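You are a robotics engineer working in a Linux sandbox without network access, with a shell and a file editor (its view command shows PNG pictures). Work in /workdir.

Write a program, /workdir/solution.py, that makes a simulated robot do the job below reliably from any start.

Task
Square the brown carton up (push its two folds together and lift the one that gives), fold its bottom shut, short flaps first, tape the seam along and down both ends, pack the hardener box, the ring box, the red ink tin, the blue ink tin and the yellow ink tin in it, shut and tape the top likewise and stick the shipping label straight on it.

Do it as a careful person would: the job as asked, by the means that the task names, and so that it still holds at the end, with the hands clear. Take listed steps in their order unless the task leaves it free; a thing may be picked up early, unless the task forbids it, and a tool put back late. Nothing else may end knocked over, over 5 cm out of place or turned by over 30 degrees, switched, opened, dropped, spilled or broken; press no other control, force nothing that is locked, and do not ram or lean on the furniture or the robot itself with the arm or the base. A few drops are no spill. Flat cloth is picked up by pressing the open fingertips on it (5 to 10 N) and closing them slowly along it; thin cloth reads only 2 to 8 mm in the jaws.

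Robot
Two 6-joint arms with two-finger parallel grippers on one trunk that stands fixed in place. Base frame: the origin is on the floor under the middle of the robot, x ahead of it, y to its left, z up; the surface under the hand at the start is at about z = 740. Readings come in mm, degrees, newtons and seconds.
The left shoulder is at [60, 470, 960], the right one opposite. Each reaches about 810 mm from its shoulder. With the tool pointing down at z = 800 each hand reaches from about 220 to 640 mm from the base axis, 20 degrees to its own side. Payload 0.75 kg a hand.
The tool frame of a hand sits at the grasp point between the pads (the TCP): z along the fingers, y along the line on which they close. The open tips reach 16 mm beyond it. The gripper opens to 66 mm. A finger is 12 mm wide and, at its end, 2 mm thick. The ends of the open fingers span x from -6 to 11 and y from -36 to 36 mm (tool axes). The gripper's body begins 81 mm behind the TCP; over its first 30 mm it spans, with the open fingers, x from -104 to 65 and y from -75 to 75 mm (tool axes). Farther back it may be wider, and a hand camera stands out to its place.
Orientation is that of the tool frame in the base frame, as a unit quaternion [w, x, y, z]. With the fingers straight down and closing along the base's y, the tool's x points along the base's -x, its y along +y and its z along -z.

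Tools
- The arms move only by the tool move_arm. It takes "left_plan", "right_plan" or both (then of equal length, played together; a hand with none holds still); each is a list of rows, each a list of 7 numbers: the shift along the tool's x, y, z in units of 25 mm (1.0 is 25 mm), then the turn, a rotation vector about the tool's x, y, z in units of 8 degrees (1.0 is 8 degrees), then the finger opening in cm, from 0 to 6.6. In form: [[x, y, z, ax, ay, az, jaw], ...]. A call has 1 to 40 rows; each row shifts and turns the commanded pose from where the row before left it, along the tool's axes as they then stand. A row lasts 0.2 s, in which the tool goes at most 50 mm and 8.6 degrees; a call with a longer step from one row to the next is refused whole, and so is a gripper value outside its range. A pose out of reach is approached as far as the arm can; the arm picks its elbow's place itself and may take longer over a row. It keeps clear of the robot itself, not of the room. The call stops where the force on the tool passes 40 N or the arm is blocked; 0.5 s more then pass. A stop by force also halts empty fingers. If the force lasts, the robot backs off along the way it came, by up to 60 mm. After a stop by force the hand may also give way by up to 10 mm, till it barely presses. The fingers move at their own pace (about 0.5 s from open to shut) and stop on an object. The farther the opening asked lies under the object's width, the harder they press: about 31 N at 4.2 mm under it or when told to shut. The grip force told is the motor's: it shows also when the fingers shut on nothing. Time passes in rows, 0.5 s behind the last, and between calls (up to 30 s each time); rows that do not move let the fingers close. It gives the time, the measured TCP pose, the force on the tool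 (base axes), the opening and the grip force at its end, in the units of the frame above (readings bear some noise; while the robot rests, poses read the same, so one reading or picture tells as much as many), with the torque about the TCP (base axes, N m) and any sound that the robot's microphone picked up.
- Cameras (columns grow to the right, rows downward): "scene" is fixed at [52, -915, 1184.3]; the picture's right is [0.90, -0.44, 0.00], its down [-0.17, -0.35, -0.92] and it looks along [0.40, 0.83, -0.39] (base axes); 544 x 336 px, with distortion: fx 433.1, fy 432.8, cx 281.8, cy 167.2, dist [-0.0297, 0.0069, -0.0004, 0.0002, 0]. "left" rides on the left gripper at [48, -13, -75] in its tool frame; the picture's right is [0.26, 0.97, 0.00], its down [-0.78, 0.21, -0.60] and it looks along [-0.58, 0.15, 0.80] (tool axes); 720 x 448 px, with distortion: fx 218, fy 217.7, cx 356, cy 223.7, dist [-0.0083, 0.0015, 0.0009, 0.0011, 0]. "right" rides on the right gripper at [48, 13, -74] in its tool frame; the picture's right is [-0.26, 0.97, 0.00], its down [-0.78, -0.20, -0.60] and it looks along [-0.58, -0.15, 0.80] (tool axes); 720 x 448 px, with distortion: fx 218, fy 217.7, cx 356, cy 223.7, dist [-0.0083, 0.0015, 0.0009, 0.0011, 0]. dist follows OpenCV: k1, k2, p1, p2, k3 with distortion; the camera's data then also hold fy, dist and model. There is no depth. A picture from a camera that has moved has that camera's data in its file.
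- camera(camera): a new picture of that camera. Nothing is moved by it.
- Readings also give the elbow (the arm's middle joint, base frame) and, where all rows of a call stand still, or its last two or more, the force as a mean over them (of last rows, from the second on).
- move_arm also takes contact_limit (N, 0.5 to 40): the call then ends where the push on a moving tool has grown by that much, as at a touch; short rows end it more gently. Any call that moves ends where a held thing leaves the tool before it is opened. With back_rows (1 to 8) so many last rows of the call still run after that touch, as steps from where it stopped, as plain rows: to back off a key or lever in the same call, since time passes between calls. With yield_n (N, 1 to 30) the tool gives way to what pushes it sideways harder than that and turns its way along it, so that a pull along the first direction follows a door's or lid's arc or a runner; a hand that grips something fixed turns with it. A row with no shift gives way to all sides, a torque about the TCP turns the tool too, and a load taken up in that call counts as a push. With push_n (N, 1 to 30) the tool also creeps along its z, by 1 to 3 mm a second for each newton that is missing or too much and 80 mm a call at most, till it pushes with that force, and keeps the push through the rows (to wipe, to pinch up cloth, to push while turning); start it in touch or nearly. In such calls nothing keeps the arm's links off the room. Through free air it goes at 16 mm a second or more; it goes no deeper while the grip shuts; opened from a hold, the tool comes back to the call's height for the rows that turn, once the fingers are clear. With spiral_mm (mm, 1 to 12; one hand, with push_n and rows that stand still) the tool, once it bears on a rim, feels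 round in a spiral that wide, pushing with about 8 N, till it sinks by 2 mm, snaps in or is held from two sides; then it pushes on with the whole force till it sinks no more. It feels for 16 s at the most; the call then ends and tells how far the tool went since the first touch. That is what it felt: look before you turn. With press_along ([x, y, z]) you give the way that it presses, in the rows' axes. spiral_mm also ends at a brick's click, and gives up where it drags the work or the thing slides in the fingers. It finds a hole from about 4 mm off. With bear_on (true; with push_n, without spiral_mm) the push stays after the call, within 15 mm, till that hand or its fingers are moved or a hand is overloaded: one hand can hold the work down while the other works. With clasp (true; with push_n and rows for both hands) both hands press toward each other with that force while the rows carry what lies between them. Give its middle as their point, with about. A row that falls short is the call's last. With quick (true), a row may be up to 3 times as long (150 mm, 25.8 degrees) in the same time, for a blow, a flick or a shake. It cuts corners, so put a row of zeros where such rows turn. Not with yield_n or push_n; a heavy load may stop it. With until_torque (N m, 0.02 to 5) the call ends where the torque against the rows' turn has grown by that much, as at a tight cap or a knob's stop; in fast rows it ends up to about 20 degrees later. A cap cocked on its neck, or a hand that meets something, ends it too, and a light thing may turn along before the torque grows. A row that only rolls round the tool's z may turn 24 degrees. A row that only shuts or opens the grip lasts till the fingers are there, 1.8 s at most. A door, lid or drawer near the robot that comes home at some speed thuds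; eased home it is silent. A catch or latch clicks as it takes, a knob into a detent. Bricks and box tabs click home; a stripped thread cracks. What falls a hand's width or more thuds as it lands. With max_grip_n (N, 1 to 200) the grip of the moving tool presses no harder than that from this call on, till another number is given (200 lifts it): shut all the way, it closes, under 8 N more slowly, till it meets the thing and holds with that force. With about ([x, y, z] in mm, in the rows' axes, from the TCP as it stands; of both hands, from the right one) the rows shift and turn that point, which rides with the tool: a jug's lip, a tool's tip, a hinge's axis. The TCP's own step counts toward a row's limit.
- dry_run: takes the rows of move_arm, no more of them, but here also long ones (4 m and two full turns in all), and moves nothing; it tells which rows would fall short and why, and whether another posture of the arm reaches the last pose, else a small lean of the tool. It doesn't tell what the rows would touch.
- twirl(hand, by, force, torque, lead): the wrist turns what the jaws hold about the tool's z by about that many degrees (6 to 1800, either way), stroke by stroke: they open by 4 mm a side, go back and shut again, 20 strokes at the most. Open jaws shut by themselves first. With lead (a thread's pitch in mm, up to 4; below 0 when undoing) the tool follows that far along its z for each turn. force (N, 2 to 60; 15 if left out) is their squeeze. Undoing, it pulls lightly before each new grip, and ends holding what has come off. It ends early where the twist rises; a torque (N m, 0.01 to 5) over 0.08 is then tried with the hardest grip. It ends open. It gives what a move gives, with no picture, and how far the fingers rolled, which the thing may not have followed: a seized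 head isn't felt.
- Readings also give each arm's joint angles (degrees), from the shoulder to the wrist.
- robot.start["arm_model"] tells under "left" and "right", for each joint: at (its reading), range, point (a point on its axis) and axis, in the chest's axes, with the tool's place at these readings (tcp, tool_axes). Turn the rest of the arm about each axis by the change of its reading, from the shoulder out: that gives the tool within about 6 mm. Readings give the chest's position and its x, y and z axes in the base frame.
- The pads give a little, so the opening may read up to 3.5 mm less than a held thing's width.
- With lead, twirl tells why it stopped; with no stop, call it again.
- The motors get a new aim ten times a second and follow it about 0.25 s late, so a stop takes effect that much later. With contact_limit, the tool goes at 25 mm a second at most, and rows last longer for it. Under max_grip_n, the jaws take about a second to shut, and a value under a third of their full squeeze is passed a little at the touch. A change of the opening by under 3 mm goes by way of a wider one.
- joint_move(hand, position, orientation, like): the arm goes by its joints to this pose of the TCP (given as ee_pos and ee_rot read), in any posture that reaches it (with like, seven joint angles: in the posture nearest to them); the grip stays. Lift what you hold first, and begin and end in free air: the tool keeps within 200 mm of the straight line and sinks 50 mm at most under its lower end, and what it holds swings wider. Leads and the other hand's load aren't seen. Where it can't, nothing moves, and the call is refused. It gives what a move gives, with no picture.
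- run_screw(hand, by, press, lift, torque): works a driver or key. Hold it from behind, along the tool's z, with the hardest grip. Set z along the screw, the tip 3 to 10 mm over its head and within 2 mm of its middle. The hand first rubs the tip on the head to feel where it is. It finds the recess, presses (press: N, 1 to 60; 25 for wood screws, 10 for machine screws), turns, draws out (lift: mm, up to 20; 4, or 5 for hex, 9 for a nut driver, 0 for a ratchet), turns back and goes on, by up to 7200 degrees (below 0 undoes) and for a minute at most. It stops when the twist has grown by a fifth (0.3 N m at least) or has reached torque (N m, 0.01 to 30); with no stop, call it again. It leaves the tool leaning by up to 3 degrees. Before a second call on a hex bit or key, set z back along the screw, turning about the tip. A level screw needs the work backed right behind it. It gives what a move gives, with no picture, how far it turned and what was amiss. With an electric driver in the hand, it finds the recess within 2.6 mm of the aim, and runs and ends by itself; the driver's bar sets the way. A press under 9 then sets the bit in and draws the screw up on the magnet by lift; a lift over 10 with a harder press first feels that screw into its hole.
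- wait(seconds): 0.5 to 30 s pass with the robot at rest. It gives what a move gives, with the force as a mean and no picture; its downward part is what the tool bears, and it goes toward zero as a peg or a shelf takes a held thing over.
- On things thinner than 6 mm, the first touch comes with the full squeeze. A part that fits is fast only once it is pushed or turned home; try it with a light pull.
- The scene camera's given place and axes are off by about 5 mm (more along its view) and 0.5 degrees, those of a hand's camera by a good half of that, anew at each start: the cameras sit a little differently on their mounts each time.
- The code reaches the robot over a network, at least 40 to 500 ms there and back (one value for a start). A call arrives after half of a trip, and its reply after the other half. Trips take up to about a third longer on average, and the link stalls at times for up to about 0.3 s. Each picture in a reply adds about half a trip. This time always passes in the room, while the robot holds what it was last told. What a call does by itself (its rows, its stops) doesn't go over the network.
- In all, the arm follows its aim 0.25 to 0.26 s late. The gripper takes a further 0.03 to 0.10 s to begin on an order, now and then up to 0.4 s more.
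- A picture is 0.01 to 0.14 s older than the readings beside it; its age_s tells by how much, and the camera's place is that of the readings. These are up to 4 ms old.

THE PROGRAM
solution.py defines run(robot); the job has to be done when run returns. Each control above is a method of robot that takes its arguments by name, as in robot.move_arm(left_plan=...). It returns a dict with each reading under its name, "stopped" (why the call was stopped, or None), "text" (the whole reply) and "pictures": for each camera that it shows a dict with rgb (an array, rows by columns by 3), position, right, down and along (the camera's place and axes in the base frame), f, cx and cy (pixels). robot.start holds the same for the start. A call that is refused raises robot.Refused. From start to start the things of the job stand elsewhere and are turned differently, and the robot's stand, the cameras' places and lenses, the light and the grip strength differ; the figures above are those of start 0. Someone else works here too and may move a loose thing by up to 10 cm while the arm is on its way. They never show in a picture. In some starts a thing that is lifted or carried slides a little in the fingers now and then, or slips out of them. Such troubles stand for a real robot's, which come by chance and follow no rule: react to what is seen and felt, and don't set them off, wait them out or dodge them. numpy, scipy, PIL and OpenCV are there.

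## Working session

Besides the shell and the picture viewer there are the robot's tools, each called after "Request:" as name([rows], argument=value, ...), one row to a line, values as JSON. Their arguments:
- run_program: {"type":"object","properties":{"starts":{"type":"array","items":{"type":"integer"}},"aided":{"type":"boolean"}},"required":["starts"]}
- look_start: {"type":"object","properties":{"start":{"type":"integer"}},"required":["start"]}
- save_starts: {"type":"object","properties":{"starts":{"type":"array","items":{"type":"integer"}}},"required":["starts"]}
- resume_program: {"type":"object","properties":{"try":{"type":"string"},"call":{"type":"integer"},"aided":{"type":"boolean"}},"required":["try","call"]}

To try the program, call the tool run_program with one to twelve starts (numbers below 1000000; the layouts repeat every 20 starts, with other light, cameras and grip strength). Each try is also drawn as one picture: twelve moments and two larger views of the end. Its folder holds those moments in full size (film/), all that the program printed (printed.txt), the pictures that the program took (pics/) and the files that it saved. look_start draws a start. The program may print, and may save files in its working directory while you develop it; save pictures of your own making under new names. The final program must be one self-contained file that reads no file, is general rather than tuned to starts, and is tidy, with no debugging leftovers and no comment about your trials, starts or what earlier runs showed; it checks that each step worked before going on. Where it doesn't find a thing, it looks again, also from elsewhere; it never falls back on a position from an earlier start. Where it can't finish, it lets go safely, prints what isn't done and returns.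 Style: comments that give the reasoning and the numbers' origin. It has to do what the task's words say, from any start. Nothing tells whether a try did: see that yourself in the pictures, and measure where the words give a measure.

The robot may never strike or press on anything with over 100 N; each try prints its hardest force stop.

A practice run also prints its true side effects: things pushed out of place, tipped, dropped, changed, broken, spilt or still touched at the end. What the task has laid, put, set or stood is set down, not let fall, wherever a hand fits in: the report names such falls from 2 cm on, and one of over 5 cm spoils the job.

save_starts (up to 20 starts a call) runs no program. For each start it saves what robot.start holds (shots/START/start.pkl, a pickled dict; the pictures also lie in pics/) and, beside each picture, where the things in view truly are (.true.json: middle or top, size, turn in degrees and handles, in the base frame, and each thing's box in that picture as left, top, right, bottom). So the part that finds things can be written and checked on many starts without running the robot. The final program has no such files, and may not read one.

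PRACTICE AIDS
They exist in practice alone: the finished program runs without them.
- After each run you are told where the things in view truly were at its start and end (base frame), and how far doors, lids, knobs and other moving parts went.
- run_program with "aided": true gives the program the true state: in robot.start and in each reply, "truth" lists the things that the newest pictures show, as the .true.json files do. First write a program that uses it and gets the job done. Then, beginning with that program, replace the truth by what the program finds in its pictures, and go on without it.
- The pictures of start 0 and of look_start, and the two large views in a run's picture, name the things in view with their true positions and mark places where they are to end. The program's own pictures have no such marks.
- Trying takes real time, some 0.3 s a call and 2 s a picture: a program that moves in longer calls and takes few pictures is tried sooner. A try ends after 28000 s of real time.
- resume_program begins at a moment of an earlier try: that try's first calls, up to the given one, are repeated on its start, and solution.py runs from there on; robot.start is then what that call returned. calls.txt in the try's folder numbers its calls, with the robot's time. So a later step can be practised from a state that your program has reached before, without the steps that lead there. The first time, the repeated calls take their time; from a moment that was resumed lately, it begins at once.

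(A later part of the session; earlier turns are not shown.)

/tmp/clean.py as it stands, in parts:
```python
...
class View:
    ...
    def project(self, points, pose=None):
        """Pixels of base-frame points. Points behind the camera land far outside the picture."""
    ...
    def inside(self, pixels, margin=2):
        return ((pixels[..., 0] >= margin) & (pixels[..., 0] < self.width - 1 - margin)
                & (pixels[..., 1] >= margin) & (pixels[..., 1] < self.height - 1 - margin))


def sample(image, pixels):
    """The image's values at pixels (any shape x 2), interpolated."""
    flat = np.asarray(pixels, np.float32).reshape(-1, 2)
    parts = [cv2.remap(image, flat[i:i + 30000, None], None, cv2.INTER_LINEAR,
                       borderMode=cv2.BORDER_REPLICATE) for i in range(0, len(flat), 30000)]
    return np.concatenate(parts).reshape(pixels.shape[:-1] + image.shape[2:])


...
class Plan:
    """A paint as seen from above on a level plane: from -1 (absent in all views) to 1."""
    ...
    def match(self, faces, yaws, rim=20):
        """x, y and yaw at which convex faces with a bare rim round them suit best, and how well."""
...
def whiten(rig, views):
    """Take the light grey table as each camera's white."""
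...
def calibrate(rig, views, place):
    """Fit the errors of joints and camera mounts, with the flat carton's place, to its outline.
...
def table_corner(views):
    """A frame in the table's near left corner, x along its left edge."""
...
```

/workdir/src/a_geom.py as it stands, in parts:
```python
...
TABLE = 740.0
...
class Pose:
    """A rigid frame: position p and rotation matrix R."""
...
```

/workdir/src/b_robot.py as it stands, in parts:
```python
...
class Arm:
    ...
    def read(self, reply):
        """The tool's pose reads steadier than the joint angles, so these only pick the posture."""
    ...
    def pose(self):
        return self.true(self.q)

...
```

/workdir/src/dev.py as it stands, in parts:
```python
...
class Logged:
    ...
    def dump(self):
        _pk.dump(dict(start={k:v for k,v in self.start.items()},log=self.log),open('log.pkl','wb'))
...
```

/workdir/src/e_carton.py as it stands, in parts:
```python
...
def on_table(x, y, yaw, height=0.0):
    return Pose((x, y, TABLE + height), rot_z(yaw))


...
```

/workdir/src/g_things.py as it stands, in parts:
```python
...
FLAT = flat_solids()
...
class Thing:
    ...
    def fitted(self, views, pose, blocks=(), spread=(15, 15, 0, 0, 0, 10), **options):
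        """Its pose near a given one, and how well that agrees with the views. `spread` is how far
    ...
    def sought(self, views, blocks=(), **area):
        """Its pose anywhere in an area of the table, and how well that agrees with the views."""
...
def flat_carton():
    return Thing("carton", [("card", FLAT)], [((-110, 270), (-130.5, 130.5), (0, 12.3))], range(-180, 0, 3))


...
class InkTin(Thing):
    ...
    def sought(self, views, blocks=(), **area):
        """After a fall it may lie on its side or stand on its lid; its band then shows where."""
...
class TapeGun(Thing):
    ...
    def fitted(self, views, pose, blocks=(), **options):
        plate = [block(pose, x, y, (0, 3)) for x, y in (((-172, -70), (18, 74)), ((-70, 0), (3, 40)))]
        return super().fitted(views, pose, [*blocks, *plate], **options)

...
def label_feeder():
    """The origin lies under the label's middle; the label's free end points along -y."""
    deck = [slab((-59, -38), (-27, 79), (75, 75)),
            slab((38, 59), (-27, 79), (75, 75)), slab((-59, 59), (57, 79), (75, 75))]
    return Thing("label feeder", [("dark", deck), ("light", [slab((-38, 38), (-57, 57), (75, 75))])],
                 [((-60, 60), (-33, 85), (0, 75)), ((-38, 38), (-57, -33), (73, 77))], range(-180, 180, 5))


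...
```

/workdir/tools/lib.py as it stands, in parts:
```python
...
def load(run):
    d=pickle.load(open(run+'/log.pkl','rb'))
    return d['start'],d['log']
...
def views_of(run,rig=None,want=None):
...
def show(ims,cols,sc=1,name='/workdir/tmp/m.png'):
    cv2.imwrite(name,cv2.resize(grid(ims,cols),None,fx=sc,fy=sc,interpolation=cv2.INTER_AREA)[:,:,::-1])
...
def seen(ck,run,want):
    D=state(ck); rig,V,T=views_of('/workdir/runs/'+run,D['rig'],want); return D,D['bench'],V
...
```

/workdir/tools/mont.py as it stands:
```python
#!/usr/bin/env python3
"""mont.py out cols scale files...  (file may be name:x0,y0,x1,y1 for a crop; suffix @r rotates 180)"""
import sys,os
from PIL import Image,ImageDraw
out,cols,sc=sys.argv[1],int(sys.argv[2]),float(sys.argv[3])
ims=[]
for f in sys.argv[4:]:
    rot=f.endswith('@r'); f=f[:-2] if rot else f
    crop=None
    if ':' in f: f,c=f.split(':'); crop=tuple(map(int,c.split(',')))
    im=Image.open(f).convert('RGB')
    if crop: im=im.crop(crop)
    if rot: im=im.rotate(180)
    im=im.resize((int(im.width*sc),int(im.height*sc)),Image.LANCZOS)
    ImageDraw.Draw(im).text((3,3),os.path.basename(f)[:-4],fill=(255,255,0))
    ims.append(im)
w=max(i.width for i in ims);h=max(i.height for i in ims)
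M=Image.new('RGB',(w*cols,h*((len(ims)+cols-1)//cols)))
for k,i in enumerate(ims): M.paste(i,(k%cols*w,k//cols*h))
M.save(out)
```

```bash
cd /workdir && cat runs/104_start153/dev.txt | tail -30; cat runs/104_start152/dev.txt | tail -70; cat exp/ud.py
```

```text
[25 36s]  . calibration 0.90
[25 36s]  . look 16.58 [101. -22. 121. -24.  99. -53.]
[27 50s]  . find 0.26 P[521.  40. 740.]z[0.0, 0.0, 1.0]y71
[27 50s]  . look 19.93 [ 95. -16. 116. -23. 100. -50.]
[29 51s]  . find 0.22 P[521.  37. 740.]z[0.0, 0.0, 1.0]y72
[29 51s]  . look 17.51 [  -3.  -27.  116.   14.   96. -107.]
[31 54s]  . find 0.22 P[521.  37. 740.]z[0.0, 0.0, 1.0]y72
[31 54s]  . look 18.97 [ 30. -38. 120.   0.  94.  -5.]
[33 58s]  . find 0.25 P[518.  30. 740.]z[0.0, 0.0, 1.0]y73
[33 58s]  . look 18.19 [ 38. -22. 109.  -3.  97. -37.]
[35 60s]  . find 0.26 P[518.  29. 740.]z[0.0, 0.0, 1.0]y72
[35 60s] Traceback (most recent call last):
  File "solution.py", line 3282, in run
  File "solution.py", line 3358, in main
  File "solution.py", line 1437, in survey
  File "solution.py", line 1477, in find
<run_path>.Trouble: the label feeder was not found

[154 236s]  . put the blue ink tin aside 22.12 P[475. 430. 780.]z[-0.0, 0.0, -1.0]y-136 [ -7.  49.  70.  27. 101.  33.]
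[156 241s]  . held 0.00 [0. 0. 0.] 0.00
[164 252s]  . take yellow ink tin 12.10
[166 257s]  . yellow ink tin 0.79 [-0.5 -2.   0. ]
[170 260s]  . close look 0.58 [-0.1  0.4  0. ]
[174 266s]  . put the yellow ink tin aside 26.35 P[355. 235. 766.]z[0.03, -1.0, 0.0]y-89 [ 54.  44.  77. -24.  98. 151.]
[176 272s]  . held 0.83 [-0.   0.5  1.1] 2.50
[182 281s]  . take yellow ink tin 4.38
[184 285s]  . yellow ink tin 0.90 [5.2 4.4 0. ]
[187 288s]  . close look 0.94 [-1.5  0.4  0. ]
[192 295s]  . put the yellow ink tin aside 22.43 P[370. 220. 780.]z[-0.0, -0.0, -1.0]y-89 [ 52.  46.  77. -27.  98. 149.]
[194 300s]  . held 0.96 [ 1.6 -0.3  0.1] 0.91
[202 311s] CHECKPOINT flipped wall=301
[202 311s] SET red ink tin [370. 310. 780.]
[202 311s]  . look 18.45 [ 27. -41. 137.   3.  54.  -6.]
[204 316s]  . find 0.00 P[489.  80. 740.]z[0.0, 0.0, 1.0]y0
[204 316s]  . look 19.34 [ 68.   9.  90. -29.  90. -71.]
[206 321s]  . find 0.00 P[234. 245. 740.]z[0.0, 0.0, 1.0]y0
[206 321s]  . look 19.27 [  -5.   10.   90.   29.   89. -110.]
[208 326s]  . find 0.00 P[312. 497. 740.]z[0.0, 0.0, 1.0]y0
[208 326s]  . look 18.93 [30. -1. 92.  0. 85. -2.]
[210 330s]  . find 0.00 P[312. 497. 740.]z[0.0, 0.0, 1.0]y0
[210 330s]  . look 18.14 [ 34.  16.  69.  -3.  99. -38.]
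[212 334s]  . find 0.00 P[312. 497. 740.]z[0.0, 0.0, 1.0]y0
[212 334s] TROUBLE the red ink tin was not found
[214 338s] SET blue ink tin [475. 430. 780.]
[214 338s]  . look 19.39 [  8. -29. 130.   2.  49.  -4.]
[216 341s]  . find 0.52 P[470. 430. 780.]z[-0.0, -0.0, -1.0]y-80
[216 341s] NOW blue ink tin [470.2 430.3 780. ] [-0. -0. -1.]
[216 341s]  . take blue ink tin 12.39
[218 346s]  . blue ink tin 0.00 [0. 0. 0.]
[218 346s]  . look 19.36 [  1. -38. 136.   3.  52.  -5.]
[220 351s]  . find 0.47 P[470. 428. 780.]z[-0.0, -0.0, -1.0]y-40
[220 351s]  . take blue ink tin 12.35
[222 356s]  . blue ink tin 0.00 [0. 0. 0.]
[222 356s]  . look 19.35 [  1. -38. 136.   3.  52.  -5.]
[224 362s]  . find 0.47 P[469. 429. 780.]z[-0.0, 0.0, -1.0]y-120
[224 362s]  . take blue ink tin 12.33
[226 366s]  . blue ink tin 0.00 [0. 0. 0.]
[226 366s]  . look 19.32 [  1. -38. 136.   3.  53.  -5.]
[228 371s]  . find 0.43 P[470. 431. 780.]z[-0.0, -0.0, -1.0]y-80
[228 371s]  . take blue ink tin 12.37
[230 376s]  . blue ink tin 0.00 [0. 0. 0.]
[230 376s]  . look 19.36 [  1. -38. 136.   3.  52.  -5.]
[232 381s]  . find 0.47 P[470. 428. 780.]z[-0.0, -0.0, -1.0]y-40
[232 381s]  . take blue ink tin 12.35
[234 387s]  . blue ink tin 0.00 [0. 0. 0.]
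[234 387s]  . look 19.34 [  2. -38. 136.   3.  52.  -5.]
[236 392s]  . find 0.47 P[470. 428. 780.]z[-0.0, -0.0, -1.0]y-40
[236 392s]  . take blue ink tin 12.35
[238 398s]  . blue ink tin 0.00 [0. 0. 0.]
[238 398s]  . look 19.35 [  2. -38. 136.   3.  52.  -5.]
[240 403s]  . find 0.47 P[470. 428. 780.]z[-0.0, -0.0, -1.0]y-40
[240 403s]  . take blue ink tin 12.35
[242 408s]  . blue ink tin 0.00 [0. 0. 0.]
[242 408s]  . look 19.34 [  1. -38. 136.   3.  53.  -5.]
[244 414s]  . find 0.52 P[469. 429. 780.]z[-0.0, 0.0, -1.0]y-120
[244 414s] TROUBLE the blue ink tin could not be picked up
[246 416s] SET yellow ink tin [370. 220. 780.]
[246 416s]  . look 19.63 [ 38. -29. 130.   2.  49.  -4.]
[248 418s]  . find 0.02 P[364. 208. 780.]z[-0.0, 0.0, -1.0]y-120
[248 418s]  . look 19.28 [ 73.  18.  78. -29.  91. -77.]
[250 424s]  . find 0.00 P[342. 425. 740.]z[0.0, 0.0, 1.0]y0
[250 424s]  . look 19.36 [   9.   18.   78.   29.   91. -104.]
[252 428s]  . find 0.00 P[342. 425. 740.]z[0.0, 0.0, 1.0]y0
[252 428s]  . look 18.98 [40.  9. 78.  0. 87. -2.]
[254 432s]  . find 0.00 P[342. 425. 740.]z[0.0, 0.0, 1.0]y0
[254 432s]  . look 16.64 [ 44.  28.  61.  -3.  95. -38.]
[256 436s]  . find 0.00 P[342. 425. 740.]z[0.0, 0.0, 1.0]y0
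[256 436s] TROUBLE the yellow ink tin was not found

def flip(bench, tin):
    """practice only: stand a tin on its lid"""
    rig, arm = bench.rig, bench.rig.left
    g = globals(); keep = g['resting'], g['best_grasp']
    pick(bench, tin, (45, -45))
    def rest1(bench, x, y):
        R = rot_y(-90 * np.sign(lean_of(bench.item_grasp)))
        return on_table(x, y, homeward(arm, vec(x, y, 0)) + 180 - atan2(*R[1::-1, 2]), 25.5) @ Pose(R=R)
    g['resting'] = rest1; put_aside(bench)
    g['best_grasp'] = lambda bench, item, leans: roomiest(grasps(bench, item, leans))
    pick(bench, tin, (132, 140, -132, -140))
    def rest2(bench, x, y):
        return on_table(x, y, homeward(arm, vec(x, y, 0)) + 180 * (lean_of(bench.item_grasp) < 0), 40) @ Pose(R=rot_x(180))
    g['resting'] = rest2; put_aside(bench)
    g['resting'], g['best_grasp'] = keep

def main(bench):
    bench.survey(); checkpoint('survey')
    clear_space(bench)
    for tin in bench.tins: flip(bench, tin)
    checkpoint('flipped')
    for tin in bench.tins:
        say('SET', tin.name, tin.pose.p)
        tin.pose = on_table(*(tin.pose.p[:2] + (30, -50)), 0)
        try:
            bench.find(tin)
            for k in range(4):
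                say('NOW', tin.name, tin.pose.p, tin.pose.R[:, 2])
                if upright(tin.pose): break
                pick(bench, tin, (0, 15)); put_aside(bench)
            bench.find(tin); say('END', tin.name, tin.pose.p, tin.pose.R[:, 2]); print(tin.name, upright(tin.pose), k)
        except Trouble as t:
            say('TROUBLE', str(t)); print(t); let_go(bench)
```

```bash
cd /workdir && ls runs/104_start153 | head -50; python3 tools/mont.py tmp/m.png 3 0.8 runs/104_start153/c02[79]_left.png runs/104_start153/c03[135]_left.png runs/104_start153/c025_scene.png; python3 tools/mont.py tmp/m2.png 3 0.8 runs/104_start152/c20[468]_left.png runs/104_start152/c21[68]_left.png runs/104_start152/c248_left.png
```

```text
c002_left.png
c003_right.png
c005_left.png
c006_right.png
c008_left.png
c009_right.png
c011_left.png
c012_right.png
c014_left.png
c015_right.png
c017_left.png
c018_right.png
c020_left.png
c021_right.png
c023_left.png
c024_right.png
c025_scene.png
c027_left.png
c029_left.png
c031_left.png
c033_left.png
c035_left.png
calls.txt
dev.txt
film
film.png
log.pkl
pics
printed.txt
solution.py
```

View /workdir/tmp/m.png

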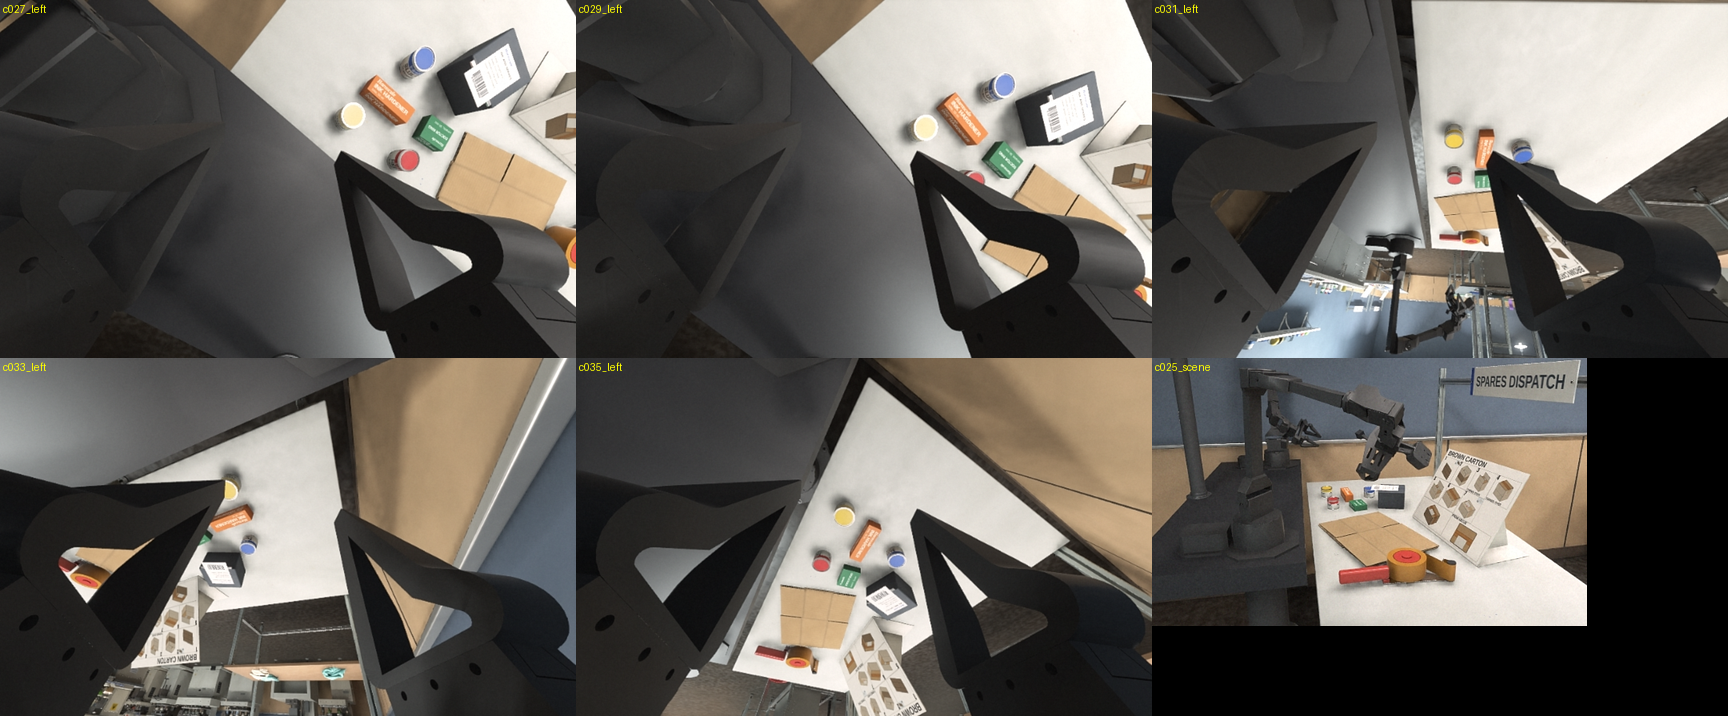

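View /workdir/tmp/m2.png

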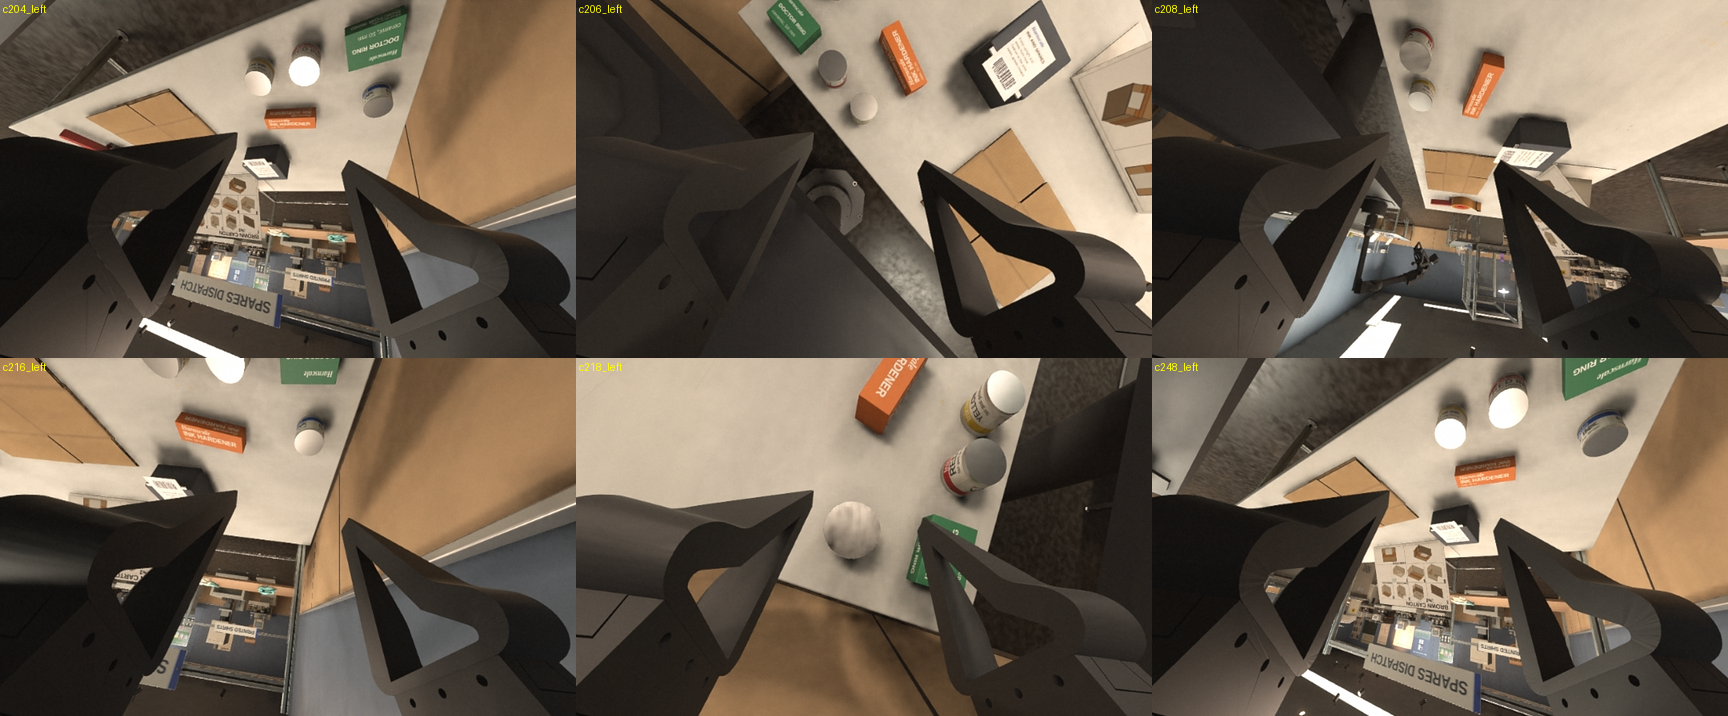

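```bash
cd /workdir && cat > tmp/f1.py <<'EOF'
exec(open('tools/lib.py').read())
rig,V,T=views_of('/workdir/runs/104_start153')
S=[v for v in V if v.n<=25]
whiten(rig,S)
c=flat_carton()
place,_=Plan(S,"card",TABLE+10).match(FLAT,c.yaws)
place,ag=calibrate(rig,S,place); print(place,ag)
pickle.dump(dict(white=rig.white,cal={k:(a.offsets,a.sag,(a.base.p,a.base.R)) for k,a in rig.arms.items()},mounts={k:(m.p,m.R) for k,m in rig.mounts.items()},flat=place),open('tmp/cal153.pkl','wb'))
for v in V: v.place()
f=label_feeder()
plan=Plan(S,'dark',TABLE+75,y=(-250,560))
print(plan.match(f.looks[0][1],f.yaws,rim=12))
print(f.sought(S,y=(-250,560)))
p,a=f.fitted(S,on_table(525,30,-108),reaches=(15,9,5,4)); print(p.p,p.yaw,a)
p,a=f.fitted([v for v in V if v.n>25],on_table(525,30,-108),reaches=(15,9,5,4)); print(p.p,p.yaw,a)
t=table_corner(S); print(t.p,t.yaw)
plan2=Plan([v for v in V if v.n>25],'dark',TABLE+75,y=(-250,560))
show([np.uint8((plan.image+1)*127),np.uint8((plan2.image+1)*127)],2,3)
EOF
time python3 tmp/f1.py; grep -n "dark" src/c_view.py; sed -n 1,60p src/c_view.py
```

```text
[ 379.8 -213.   -72.1] 0.9047410008779632
(array([250., 353.,  85.]), np.float32(0.2382023))
(<__main__.Pose object at 0x7f4e9be8ce30>, np.float64(0.07142857142857142))
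[520.7  27.2 740. ] -108.4714089380063 0.3336766220391349
[519.   30.5 740. ] -106.1432149103468 0.1824561403508772
[199.2 448.4 740. ] -0.2744933904554745
20:          "dark": (0, 999, -9, 0.45, -9, 0.62), "light": (0, 999, -9, 0.15, 0.6, 9)}
49:            hue, tolerance, pale, deep, dark, bright = PAINTS[name]
54:                ramp(v, dark, 0.15), ramp(v, bright, -0.15)])


# ----------------------------------------------------------------------------------------------
# Pictures
# ----------------------------------------------------------------------------------------------

# A finger as its hand's camera sees it: z, half width and thickness of some sections. The rail
# that carries the fingers covers the picture from this part of its height on.
FINGER = [(17, 8, 3), (-10, 16, 13), (-28, 22, 22), (-40, 26, 29), (-52, 28, 32), (-76, 20, 34)]
RAIL_ROW = 0.9
SPHERE = np.array([unit((x, y, z)) for x in (-1, 0, 1) for y in (-1, 0, 1) for z in (-1, 0, 1) if x or y or z])

# Paints once the table is white: hue, its tolerance, least and greatest saturation, least and
# greatest brightness (the table's is 1). The limits lie midway between a thing and its ground.
PAINTS = {"card": (32, 9, 0.18, 0.55, 0.25, 9), "taped card": (32, 10, 0.18, 9, 0.14, 9),
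          "tape": (30, 12, 0.55, 9, 0.05, 9), "orange": (20, 8, 0.42, 9, 0.2, 9),
          "red": (356, 13, 0.22, 9, 0.2, 9), "yellow": (51, 12, 0.2, 9, 0.4, 9),
          "blue": (224, 16, 0.18, 9, 0.18, 9), "bright blue": (224, 16, 0.27, 9, 0.62, 9),
          "green": (145, 30, 0.15, 9, 0.12, 9),
          "dark": (0, 999, -9, 0.45, -9, 0.62), "light": (0, 999, -9, 0.15, 0.6, 9)}


def ramp(x, middle, width):
    return np.clip((x - middle) / width + 0.5, 0, 1)


class View:
    """One picture with its lens and the pose of its camera (x right, y down, z along)."""

    def __init__(self, rig, camera, picture):
        self.rgb = np.ascontiguousarray(picture["rgb"])
        self.height, self.width = self.rgb.shape[:2]
        self.focal = vec(picture["f"], picture.get("fy", picture["f"]))
        self.centre = vec(picture["cx"], picture["cy"])
        self.dist = np.array(picture.get("dist", np.zeros(5)), float)
        self.told = camera_pose(picture)
        self.rig, self.camera = rig, camera
        self.arm = rig.arms.get(camera)
        if self.arm:
            self.q = self.arm.q
            self.crept = forward(camera, self.q).inv() @ self.told @ self.arm.eye.inv()     # since its reading
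        self.place()
        self.free = self.uncovered()
        self.paints = {}

    def paint(self, name):
        """How surely each pixel shows a paint, from 0 to 1."""
        if name not in self.paints:
            hue, tolerance, pale, deep, dark, bright = PAINTS[name]
            rgb = cv2.GaussianBlur(np.float32(self.rgb / self.rig.white[self.camera]), (0, 0), 0.6)
            h, s, v = cv2.split(cv2.cvtColor(rgb, cv2.COLOR_RGB2HSV))
            self.paints[name] = np.minimum.reduce([
                ramp(np.abs(wrap(h - hue)), tolerance, -5), ramp(s, pale, 0.16), ramp(s, deep, -0.1),
                ramp(v, dark, 0.15), ramp(v, bright, -0.15)])
        return self.paints[name]

    def place(self):
        """Put the camera where the calibration, as it now stands, has it."""
        if self.arm:
            self.tool = self.arm.true(self.q) @ self.crept
real	0m10.489s
user	0m10.471s
sys	0m0.166s
```

View /workdir/tmp/m.png

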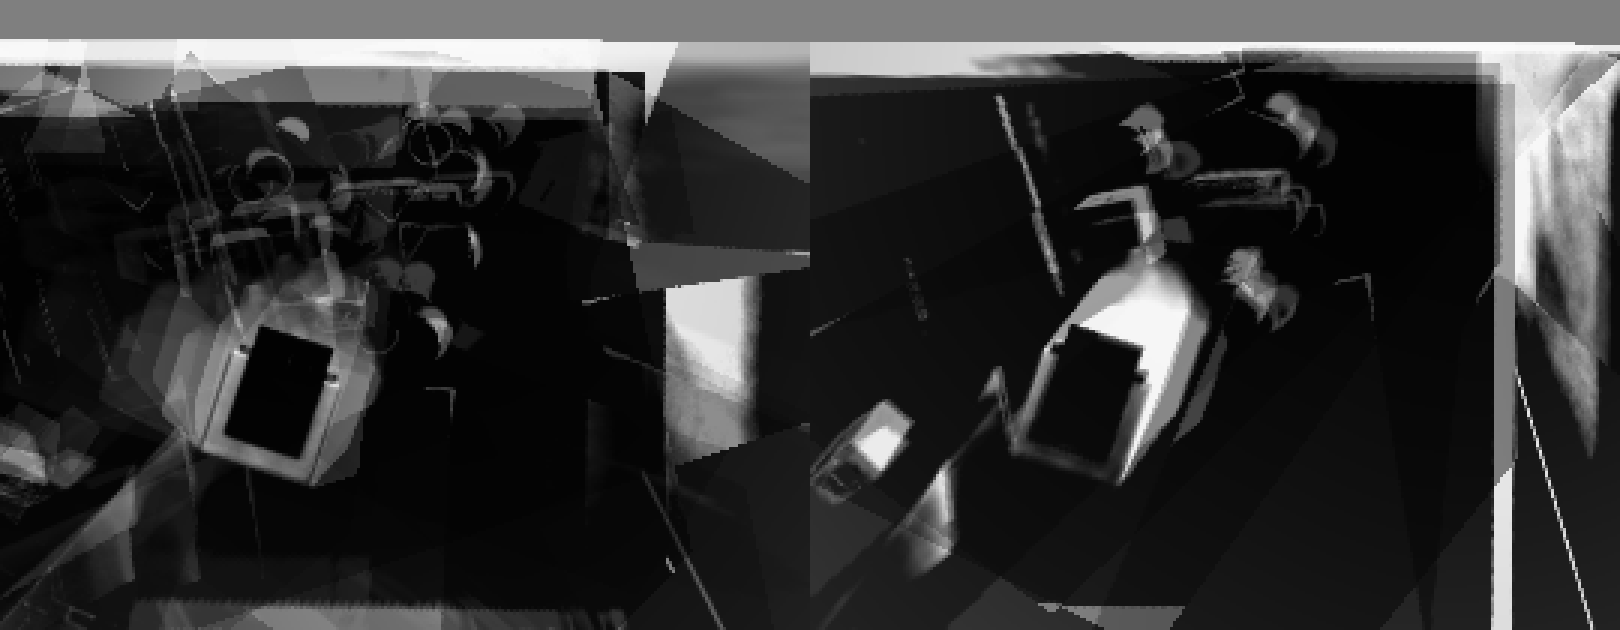

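```bash
cd /workdir && cat > tmp/f2.py <<'EOF'
exec(open('tools/lib.py').read())
def c153():
    rig,V,T=views_of('/workdir/runs/104_start153'); d=pickle.load(open(f'/workdir/tmp/cal153.pkl','rb')); rig.white=d['white']
    for k,a in rig.arms.items(): a.offsets,a.sag,b=d['cal'][k]; a.base=Pose(*b)
    for k,m in d['mounts'].items(): rig.mounts[k]=Pose(*m)
    for v in V: v.place()
    return rig,V
def stats(V,pose,name):
    deck=pose@np.array([(x,y,75) for x in (-49,49) for y in range(-10,70,10)]+[(x,68,75) for x in range(-40,41,10)],float)
    lab=pose@np.array([(x,y,75) for x in (-33,33) for y in range(-50,51,10)],float)
    out=[]
    for v in V:
        r=[]
        for P in (deck,lab):
            px=v.project(P); ok=v.inside(px)&(sample(v.free,px)>.99)
            if ok.sum()<8: break
            c=np.median(sample(v.rgb,px)[ok],0)/v.rig.white[v.camera]
            r+= [c.max(), 1-c.min()/c.max()]
        if len(r)==4: out.append(r)
    out=np.array(out)
    print(name,'white',[int(w.max()) for w in V[0].rig.white.values()],'deck',np.sort(out[:,0]*100).astype(int),'label',np.sort(out[:,2]*100).astype(int)[[0,1,len(out)//2,-1]])
if __name__=='__main__':
    rig,V=c153(); stats(V,on_table(521,27,-108.4),'153')
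    for p in sorted(glob.glob('runs/10[014]*/ck_survey.pkl')):
        run=p.split('/')[1]; D,b,V=seen(run+'/ck_survey.pkl',run,list(range(26)))
        stats(V,b.feeder.pose,run)
EOF
time python3 tmp/f2.py; grep -n '"dark"\|"light"' src/*.py; sed -n 1,108p src/f_fit.py
```

```text
153 white [211, 219, 214] deck [52 53 57 58 62 62 63 63 63 63 64 64 66 68 69 69 73] label [112 114 120 127]
100_start106 white [196, 179, 186] deck [43 44 44 47 48 49 50 52 52 53 55 74] label [ 96 108 123 139]
100_start107 white [231, 212, 223] deck [46 47 48 49 50 52 55 56 56 57 57 58 59] label [108 110 116 129]
100_start110 white [199, 178, 179] deck [46 47 48 50 51 53 55 57 60 61 74 75] label [ 95 105 128 134]
100_start113 white [227, 205, 197] deck [47 47 49 50 51 53 55 55 55 59 62 62 81] label [118 118 132 135]
100_start115 white [205, 190, 172] deck [44 47 47 48 48 49 49 52 54 57 58 61 89] label [113 116 127 132]
100_start116 white [207, 190, 211] deck [47 48 50 51 51 52 54 55 57 59 65 75] label [ 94 119 130 140]
100_start117 white [183, 195, 175] deck [46 47 47 48 49 49 52 55 56 66 81] label [103 123 128 137]
100_start118 white [202, 187, 191] deck [41 47 49 50 50 53 54 55 56 56 57 78] label [104 104 121 138]
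100_start119 white [215, 192, 231] deck [47 48 52 52 54 56 56 57 59 59 62 66 87] label [101 114 125 134]
100_start120 white [226, 206, 202] deck [51 52 53 54 56 56 57 58 59 62 64 64 71] label [106 108 118 122]
100_start122 white [208, 199, 191] deck [45 47 47 49 50 50 54 55 57 57 59 61 78] label [104 110 124 134]
100_start130 white [211, 200, 205] deck [45 47 48 51 53 53 54 54 56 60 62 69] label [ 98 116 123 126]
101_start103 white [188, 194, 185] deck [46 51 52 53 54 54 54 55 58 61 62 73] label [107 121 126 135]
101_start104 white [227, 220, 223] deck [47 49 51 51 52 53 54 55 57 57 58 61 65] label [ 91 114 118 128]
101_start105 white [184, 194, 181] deck [46 50 51 51 51 53 58 59 61 76] label [104 113 128 133]
101_start108 white [216, 211, 187] deck [49 51 51 52 53 54 55 56 58 63 85] label [102 117 129 133]
101_start109 white [186, 179, 181] deck [46 49 50 50 53 59 60 61] label [ 90 123 130 140]
101_start111 white [175, 174, 178] deck [46 46 48 49 50 51 54 54 56 62 63 83] label [ 93 113 123 132]
101_start112 white [185, 212, 202] deck [49 50 50 52 52 57 58 58 60 64] label [ 98 116 121 134]
101_start114 white [191, 200, 192] deck [45 45 46 47 50 50 51 53 54 56 58 63] label [110 110 126 140]
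101_start121 white [196, 209, 231] deck [48 49 50 51 51 54 58 61 62 71 75] label [103 111 121 129]
101_start127 white [197, 197, 170] deck [43 44 46 47 48 49 51 51 51 52 52 55 58] label [107 117 125 140]
101_start133 white [202, 208, 177] deck [53 55 55 56 56 57 58 60 61 64 65 69] label [106 119 126 132]
101_start136 white [217, 178, 181] deck [41 47 51 52 52 52 52 56 57 57 58 74] label [ 96 114 122 137]
104_start124 white [200, 192, 215] deck [45 47 47 48 49 52 54 56 57 57 57 64] label [ 90 117 122 130]
104_start152 white [209, 191, 172] deck [47 48 50 51 53 54 54 54 55 68 79] label [ 99 121 134 149]
src/c_view.py:20:          "dark": (0, 999, -9, 0.45, -9, 0.62), "light": (0, 999, -9, 0.15, 0.6, 9)}
src/g_things.py:207:    return Thing("label feeder", [("dark", deck), ("light", [slab((-38, 38), (-57, 57), (75, 75))])],
src/h_survey.py:53:                + [([view], "dark", [view.tool @ end for end in FINGER_ENDS]) for view in portraits])
src/h_survey.py:63:    plan = Plan(views, "light", TABLE, x=(60, 760), y=(-820, 800))
src/h_survey.py:70:    numbers, _ = fit(lambda numbers: [(views, "light", [on_table(*numbers) @ tile for tile in tiles])],
src/o_label.py:77:        return [(views, "light", [nip @ [p + y * Y for p in line[k:k + 2] for y in (-38, 38)] for k in range(5)])]
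src/o_label.py:172:    label = Thing("label", [("light", [LABEL])], [], (0, 180))


# ----------------------------------------------------------------------------------------------
# Finding things: a model's outline is laid on the edges of its paint in several pictures.
# ----------------------------------------------------------------------------------------------

CUBE = np.array([(x, y, z) for x in (-1, 1) for y in (-1, 1) for z in (-1, 1)], float)


def corners(a_block):
    return a_block[0] @ (CUBE * a_block[1])


def drum(x, y, radius, heights):
    return np.array([(x + radius * cos(a), y + radius * sin(a), z) for z in heights for a in range(0, 360, 15)])


def hidden(eye, points, blocks):
    """Whether a block stands between the eye and each point."""
    behind = np.zeros(points.shape[:-1], bool)
    for pose, half in blocks:
        start = pose.inv() @ eye
        way = pose.inv() @ points - start + 1e-9
        a, b = (-half - start) / way, (half - start) / way
        enters, leaves = np.minimum(a, b).max(-1), np.maximum(a, b).min(-1)
        behind |= (enters < leaves) & (leaves > 0) & (enters < 0.99)
    return behind


class Outline:
    """Points on the outline of some convex solids in a view, and the paint's edge near each,
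    sought `reach` mm to both sides. `open` tells the points in sight, `found` those with an edge."""

    def __init__(self, view, solids, paint, reach, blocks=()):
        self.view = view
        vertices = np.vstack(solids)
        pixels = view.project(vertices)
        cover = np.zeros(view.free.shape, np.float32)
        rows, first = [np.zeros((0, 5))], 0
        for solid in solids:
            own = pixels[first:first + len(solid)]
            view.fill(cover, solid, 1)
            if own.min() > -9e3:
                hull = cv2.convexHull(np.float32(own), returnPoints=False)[:, 0]
                for i, j in zip(hull, np.roll(hull, -1)):
                    side = own[j] - own[i]
                    count = int(np.clip(np.linalg.norm(side) / 6, 1, 40))
                    outward = unit(vec(side[1], -side[0]) + 1e-9)
                    rows.append([(first + i, first + j, (k + 0.5) / count, *outward) for k in range(count)])
            first += len(solid)
        rows = np.vstack(rows + [np.zeros(5)])
        self.ends, self.share, self.normal = rows[:, :2].astype(int), rows[:, 2:3], rows[:, 3:]
        points = self.points(vertices)
        at = view.project(points)
        self.open = (view.inside(at, 5) & (sample(cover, at + 2.5 * self.normal) < 0.3)
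                     & (sample(cover, at - 1.5 * self.normal) > 0.5) & (sample(view.free, at) > 0.99)
                     & ~hidden(view.pose.p, points, blocks))
        self.mm = np.linalg.norm(points - view.pose.p, axis=1) / view.focal[0]      # per pixel
        offset, self.found = self.seek(at, view.paint(paint), np.clip(reach / self.mm, 3, 50))
        self.found &= self.open
        # The room's walls are as brown as the carton: beyond the table, an edge may not show.
        x, y, _ = view.at_height(at, TABLE).T
        beyond = (x < 300) | (x > 780) | (y > 400) | (points[:, 2] > view.pose.p[2])
        self.open &= self.found | ~beyond | (sample(view.paint(paint), at + 4 * self.normal) < 0.4)
        self.edge = at + offset[:, None] * self.normal
        if reach < 8:
            self.edge += self.sharpen()[:, None] * self.normal

    def points(self, vertices):
        return (1 - self.share) * vertices[self.ends[:, 0]] + self.share * vertices[self.ends[:, 1]]

    def seek(self, at, paint, reach):
        """Along each normal, where the paint drops most from one stretch to the next."""
        span = 24 if reach.mean() < 8 else 12
        steps = np.arange(-30 - span, 30 + span) + 0.5
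        line = at[:, None] + (steps * reach[:, None] / 30)[..., None] * self.normal[:, None]
        usable = self.view.inside(line) & (sample(self.view.free, line) > 0.99)

        def stretches(values):
            sums = np.cumsum(np.pad(values, ((0, 0), (1, 0))), axis=1)
            return (sums[:, span:] - sums[:, :-span]) / span

        means, sight = stretches(sample(paint, line)), stretches(usable)
        drop = (means[:, :-span] - means[:, span:]) * (sight[:, :-span] + sight[:, span:] > 1.99)
        best = np.argmax(drop - 0.2 * np.abs(np.linspace(-1, 1, 61)), axis=1)
        return (best - 30) * reach / 30, (drop[np.arange(len(at)), best] > 0.5) & (best % 60 > 0)

    def sharpen(self):
        """The last fraction of a pixel: where the colour is halfway from inside to outside."""
        steps = np.arange(-2.75, 3, 0.5)
        colours = sample(np.float32(self.view.rgb), self.edge[:, None] + steps[:, None] * self.normal[:, None])
        inner, outer = colours[:, :2].mean(1), colours[:, -2:].mean(1)
        change = inner - outer
        part = ((colours - outer[:, None]) * change[:, None]).sum(2) / ((change ** 2).sum(1)[:, None] + 1)
        return np.clip(part, 0, 1).sum(1) * 0.5 - 3

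    def misses(self, vertices):
        """Pixels from the model's outline to the edges found."""
        at = self.view.project(self.points(vertices)[self.found])
        return ((at - self.edge[self.found]) * self.normal[self.found]).sum(1)


def fit(parts, start, spread, blocks=(), reaches=(25, 15, 9, 5, 4)):
    """The numbers at which a model suits the views best, and the share of its outline in sight
    that then lies on an edge. parts(numbers) lists views, paint and solids for each of its parts;
    `spread` is how far each number may be expected to lie from `start`."""
    start, spread = np.array(start, float), np.array(spread, float)
    change = np.zeros(len(start))
real	0m9.725s
user	0m9.158s
sys	0m0.219s
```

```bash
cd /workdir && sed -n 1,100p src/o_label.py; grep -n "label feeder" runs/101_start10[345]/dev.txt
```

```text
# ----------------------------------------------------------------------------------------------
# The label. Its frame sits in its middle, x pointing away from the end by which it is held.
# ----------------------------------------------------------------------------------------------

LABEL = slab((-57, 57), (-38, 38), (0, 0))
NIP = vec(-44, 0, 0)                # where the fingertips take it
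FREE = 101.0                        # its length beyond them
# Its slope at the fingertips as it is peeled, as its far end lands and as it is let go. The
# lower finger is a wedge of 24 degrees, which must stay off the carton.
PEELING, LANDING, LYING = 30.0, 12.0, 20.0


def label_on_feeder(feeder):
    return feeder.pose @ Pose(75 * Z, rot_z(90))


def label_spot(carton):
    """As the leaflet shows it: lengthwise, between the seam and a long edge."""
    return carton.pose @ Pose((0, 41, HALF_HEIGHT))


def nip_at(label, slope, shift=0.0):
    """A frame on the label between the fingertips."""
    return label @ Pose(NIP + shift, rot_y(slope))


def hanging(droop=20.5):
    """Points along the held label from the nip on. Its weight bends it like a beam."""
    slopes = droop * (1 - (1 - np.arange(0.1, 1, 0.2)) ** 3)
    steps = np.column_stack([cos(slopes), 0 * slopes, -sin(slopes)]) * FREE / 5
    return np.vstack([np.zeros(3), np.cumsum(steps, axis=0)])


def peeling(feeder):
    """The nip on its way to the label, on it, and once it is peeled off at a steady slope."""
    label, drawn = label_on_feeder(feeder), 160 * vec(1 - cos(PEELING), 0, sin(PEELING))
    return [nip_at(label, PEELING, shift) for shift in (-45 * X, 0, drawn, drawn + 60 * Z)]


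def laying(carton, lowest):
    """The nip high over the carton, just over it, as the label's far end lands, and on down."""
    spot, landed = label_spot(carton), FREE * X - rot_y(LANDING) @ hanging()[-1]
    return [nip_at(spot, PEELING, 110 * Z), nip_at(spot, LANDING, landed + 16 * Z), nip_at(spot, LANDING, landed),
            nip_at(spot, LANDING + 3, vec(5.5, 0, 32)), nip_at(spot, LYING, vec(lowest ** 2 / 200, 0, lowest))]


def label_plan(bench, carton):
    """The room to take the label to a carton, the tool in the nip's frame, how low it can go
    there, and the first joint angles. The hand may come in askew, as long as its pads lie flat."""
    options, blocks = [], [*bench.blocks(bench.carton, bench.feeder), bench.feeder.blocks[0]]
    for roll, swerve in product((1, -1), (0, -20, 20, -40, -60)):
        grip = touching(np.zeros(3), rot_z(swerve) @ axes(X, roll * Y), (HEEL + TOE) / 2)
        lowest = 14 + swerve ** 2 / 300
        off, on = ([nip @ grip for nip in nips] for nips in (peeling(bench.feeder), laying(carton, lowest)))
        poses = [*off, *(off[-1].toward(on[0], part) for part in (1 / 3, 2 / 3)), *on]
        room, q = ease(bench.rig.left, poses, blocks, 0)
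        room = min(room + 8, ease(bench.rig.left, poses[:2], carton.blocks, 26, near=q)[0])
        options.append((min(room, 15) - abs(swerve) / 8, grip, lowest, q))
    return roomiest(options)


def dab(spot, x, height, R):
    return spot @ touching(vec(x, 0, height), R, HEEL)


def sight_label(rig, grip):
    """The tool in the nip's frame as the other cameras show it, or None if the hand is empty."""
    views = [rig.look("right"), rig.look("scene")]

    def seen(numbers):
        return Pose((*numbers[:2], 0), rot_z(numbers[2])) @ grip

    def parts(numbers):
        line, nip = hanging(numbers[3]), rig.left.pose @ seen(numbers).inv()
        return [(views, "light", [nip @ [p + y * Y for p in line[k:k + 2] for y in (-38, 38)] for k in range(5)])]

    numbers, agreement = fit(parts, [0, 0, 0, 20.5], [3, 5, 4, 2], reaches=(15, 9, 5, 3))
    note("label in hand", (agreement, numbers[:3], numbers[3]))
    return seen(numbers) if agreement > 0.25 else None


def peel_label(bench, grip, q):
    """False if the feeder was no longer in its place."""
    rig, arm, feeder = bench.rig, bench.rig.left, bench.feeder
    rig.grip(arm, 26)
    watch = bench.viewpoint(rig.right, label_on_feeder(feeder).p, -110, 50, 400, balls_of(arm, q))
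    travel(rig, bench.blocks(), left=q - arm.error(q), right=watch)
    if not bench.stayed(feeder, [rig.look(camera) for camera in rig.mounts]):
        return False
    _, on, off, up = (nip @ grip for nip in peeling(feeder))
    rig.settle(arm)
    rig.move(left=on, step=8)
    rig.settle(arm, within=1)
    rig.grip(arm, 0, max_grip_n=15)
    rig.stay(arm, 3)
    rig.move(left=off, step=4)
    rig.move(left=up, step=15)
    return True
runs/101_start103/dev.txt:351:[615 1114s]  . label feeder 0.64 [-0.5  1.6  0. ]
runs/101_start104/dev.txt:323:[566 1003s]  . label feeder 0.76 [2.2 1.  0. ]
runs/101_start105/dev.txt:331:[611 960s]  . label feeder 0.48 [ 1.1 -0.3  0. ]
```

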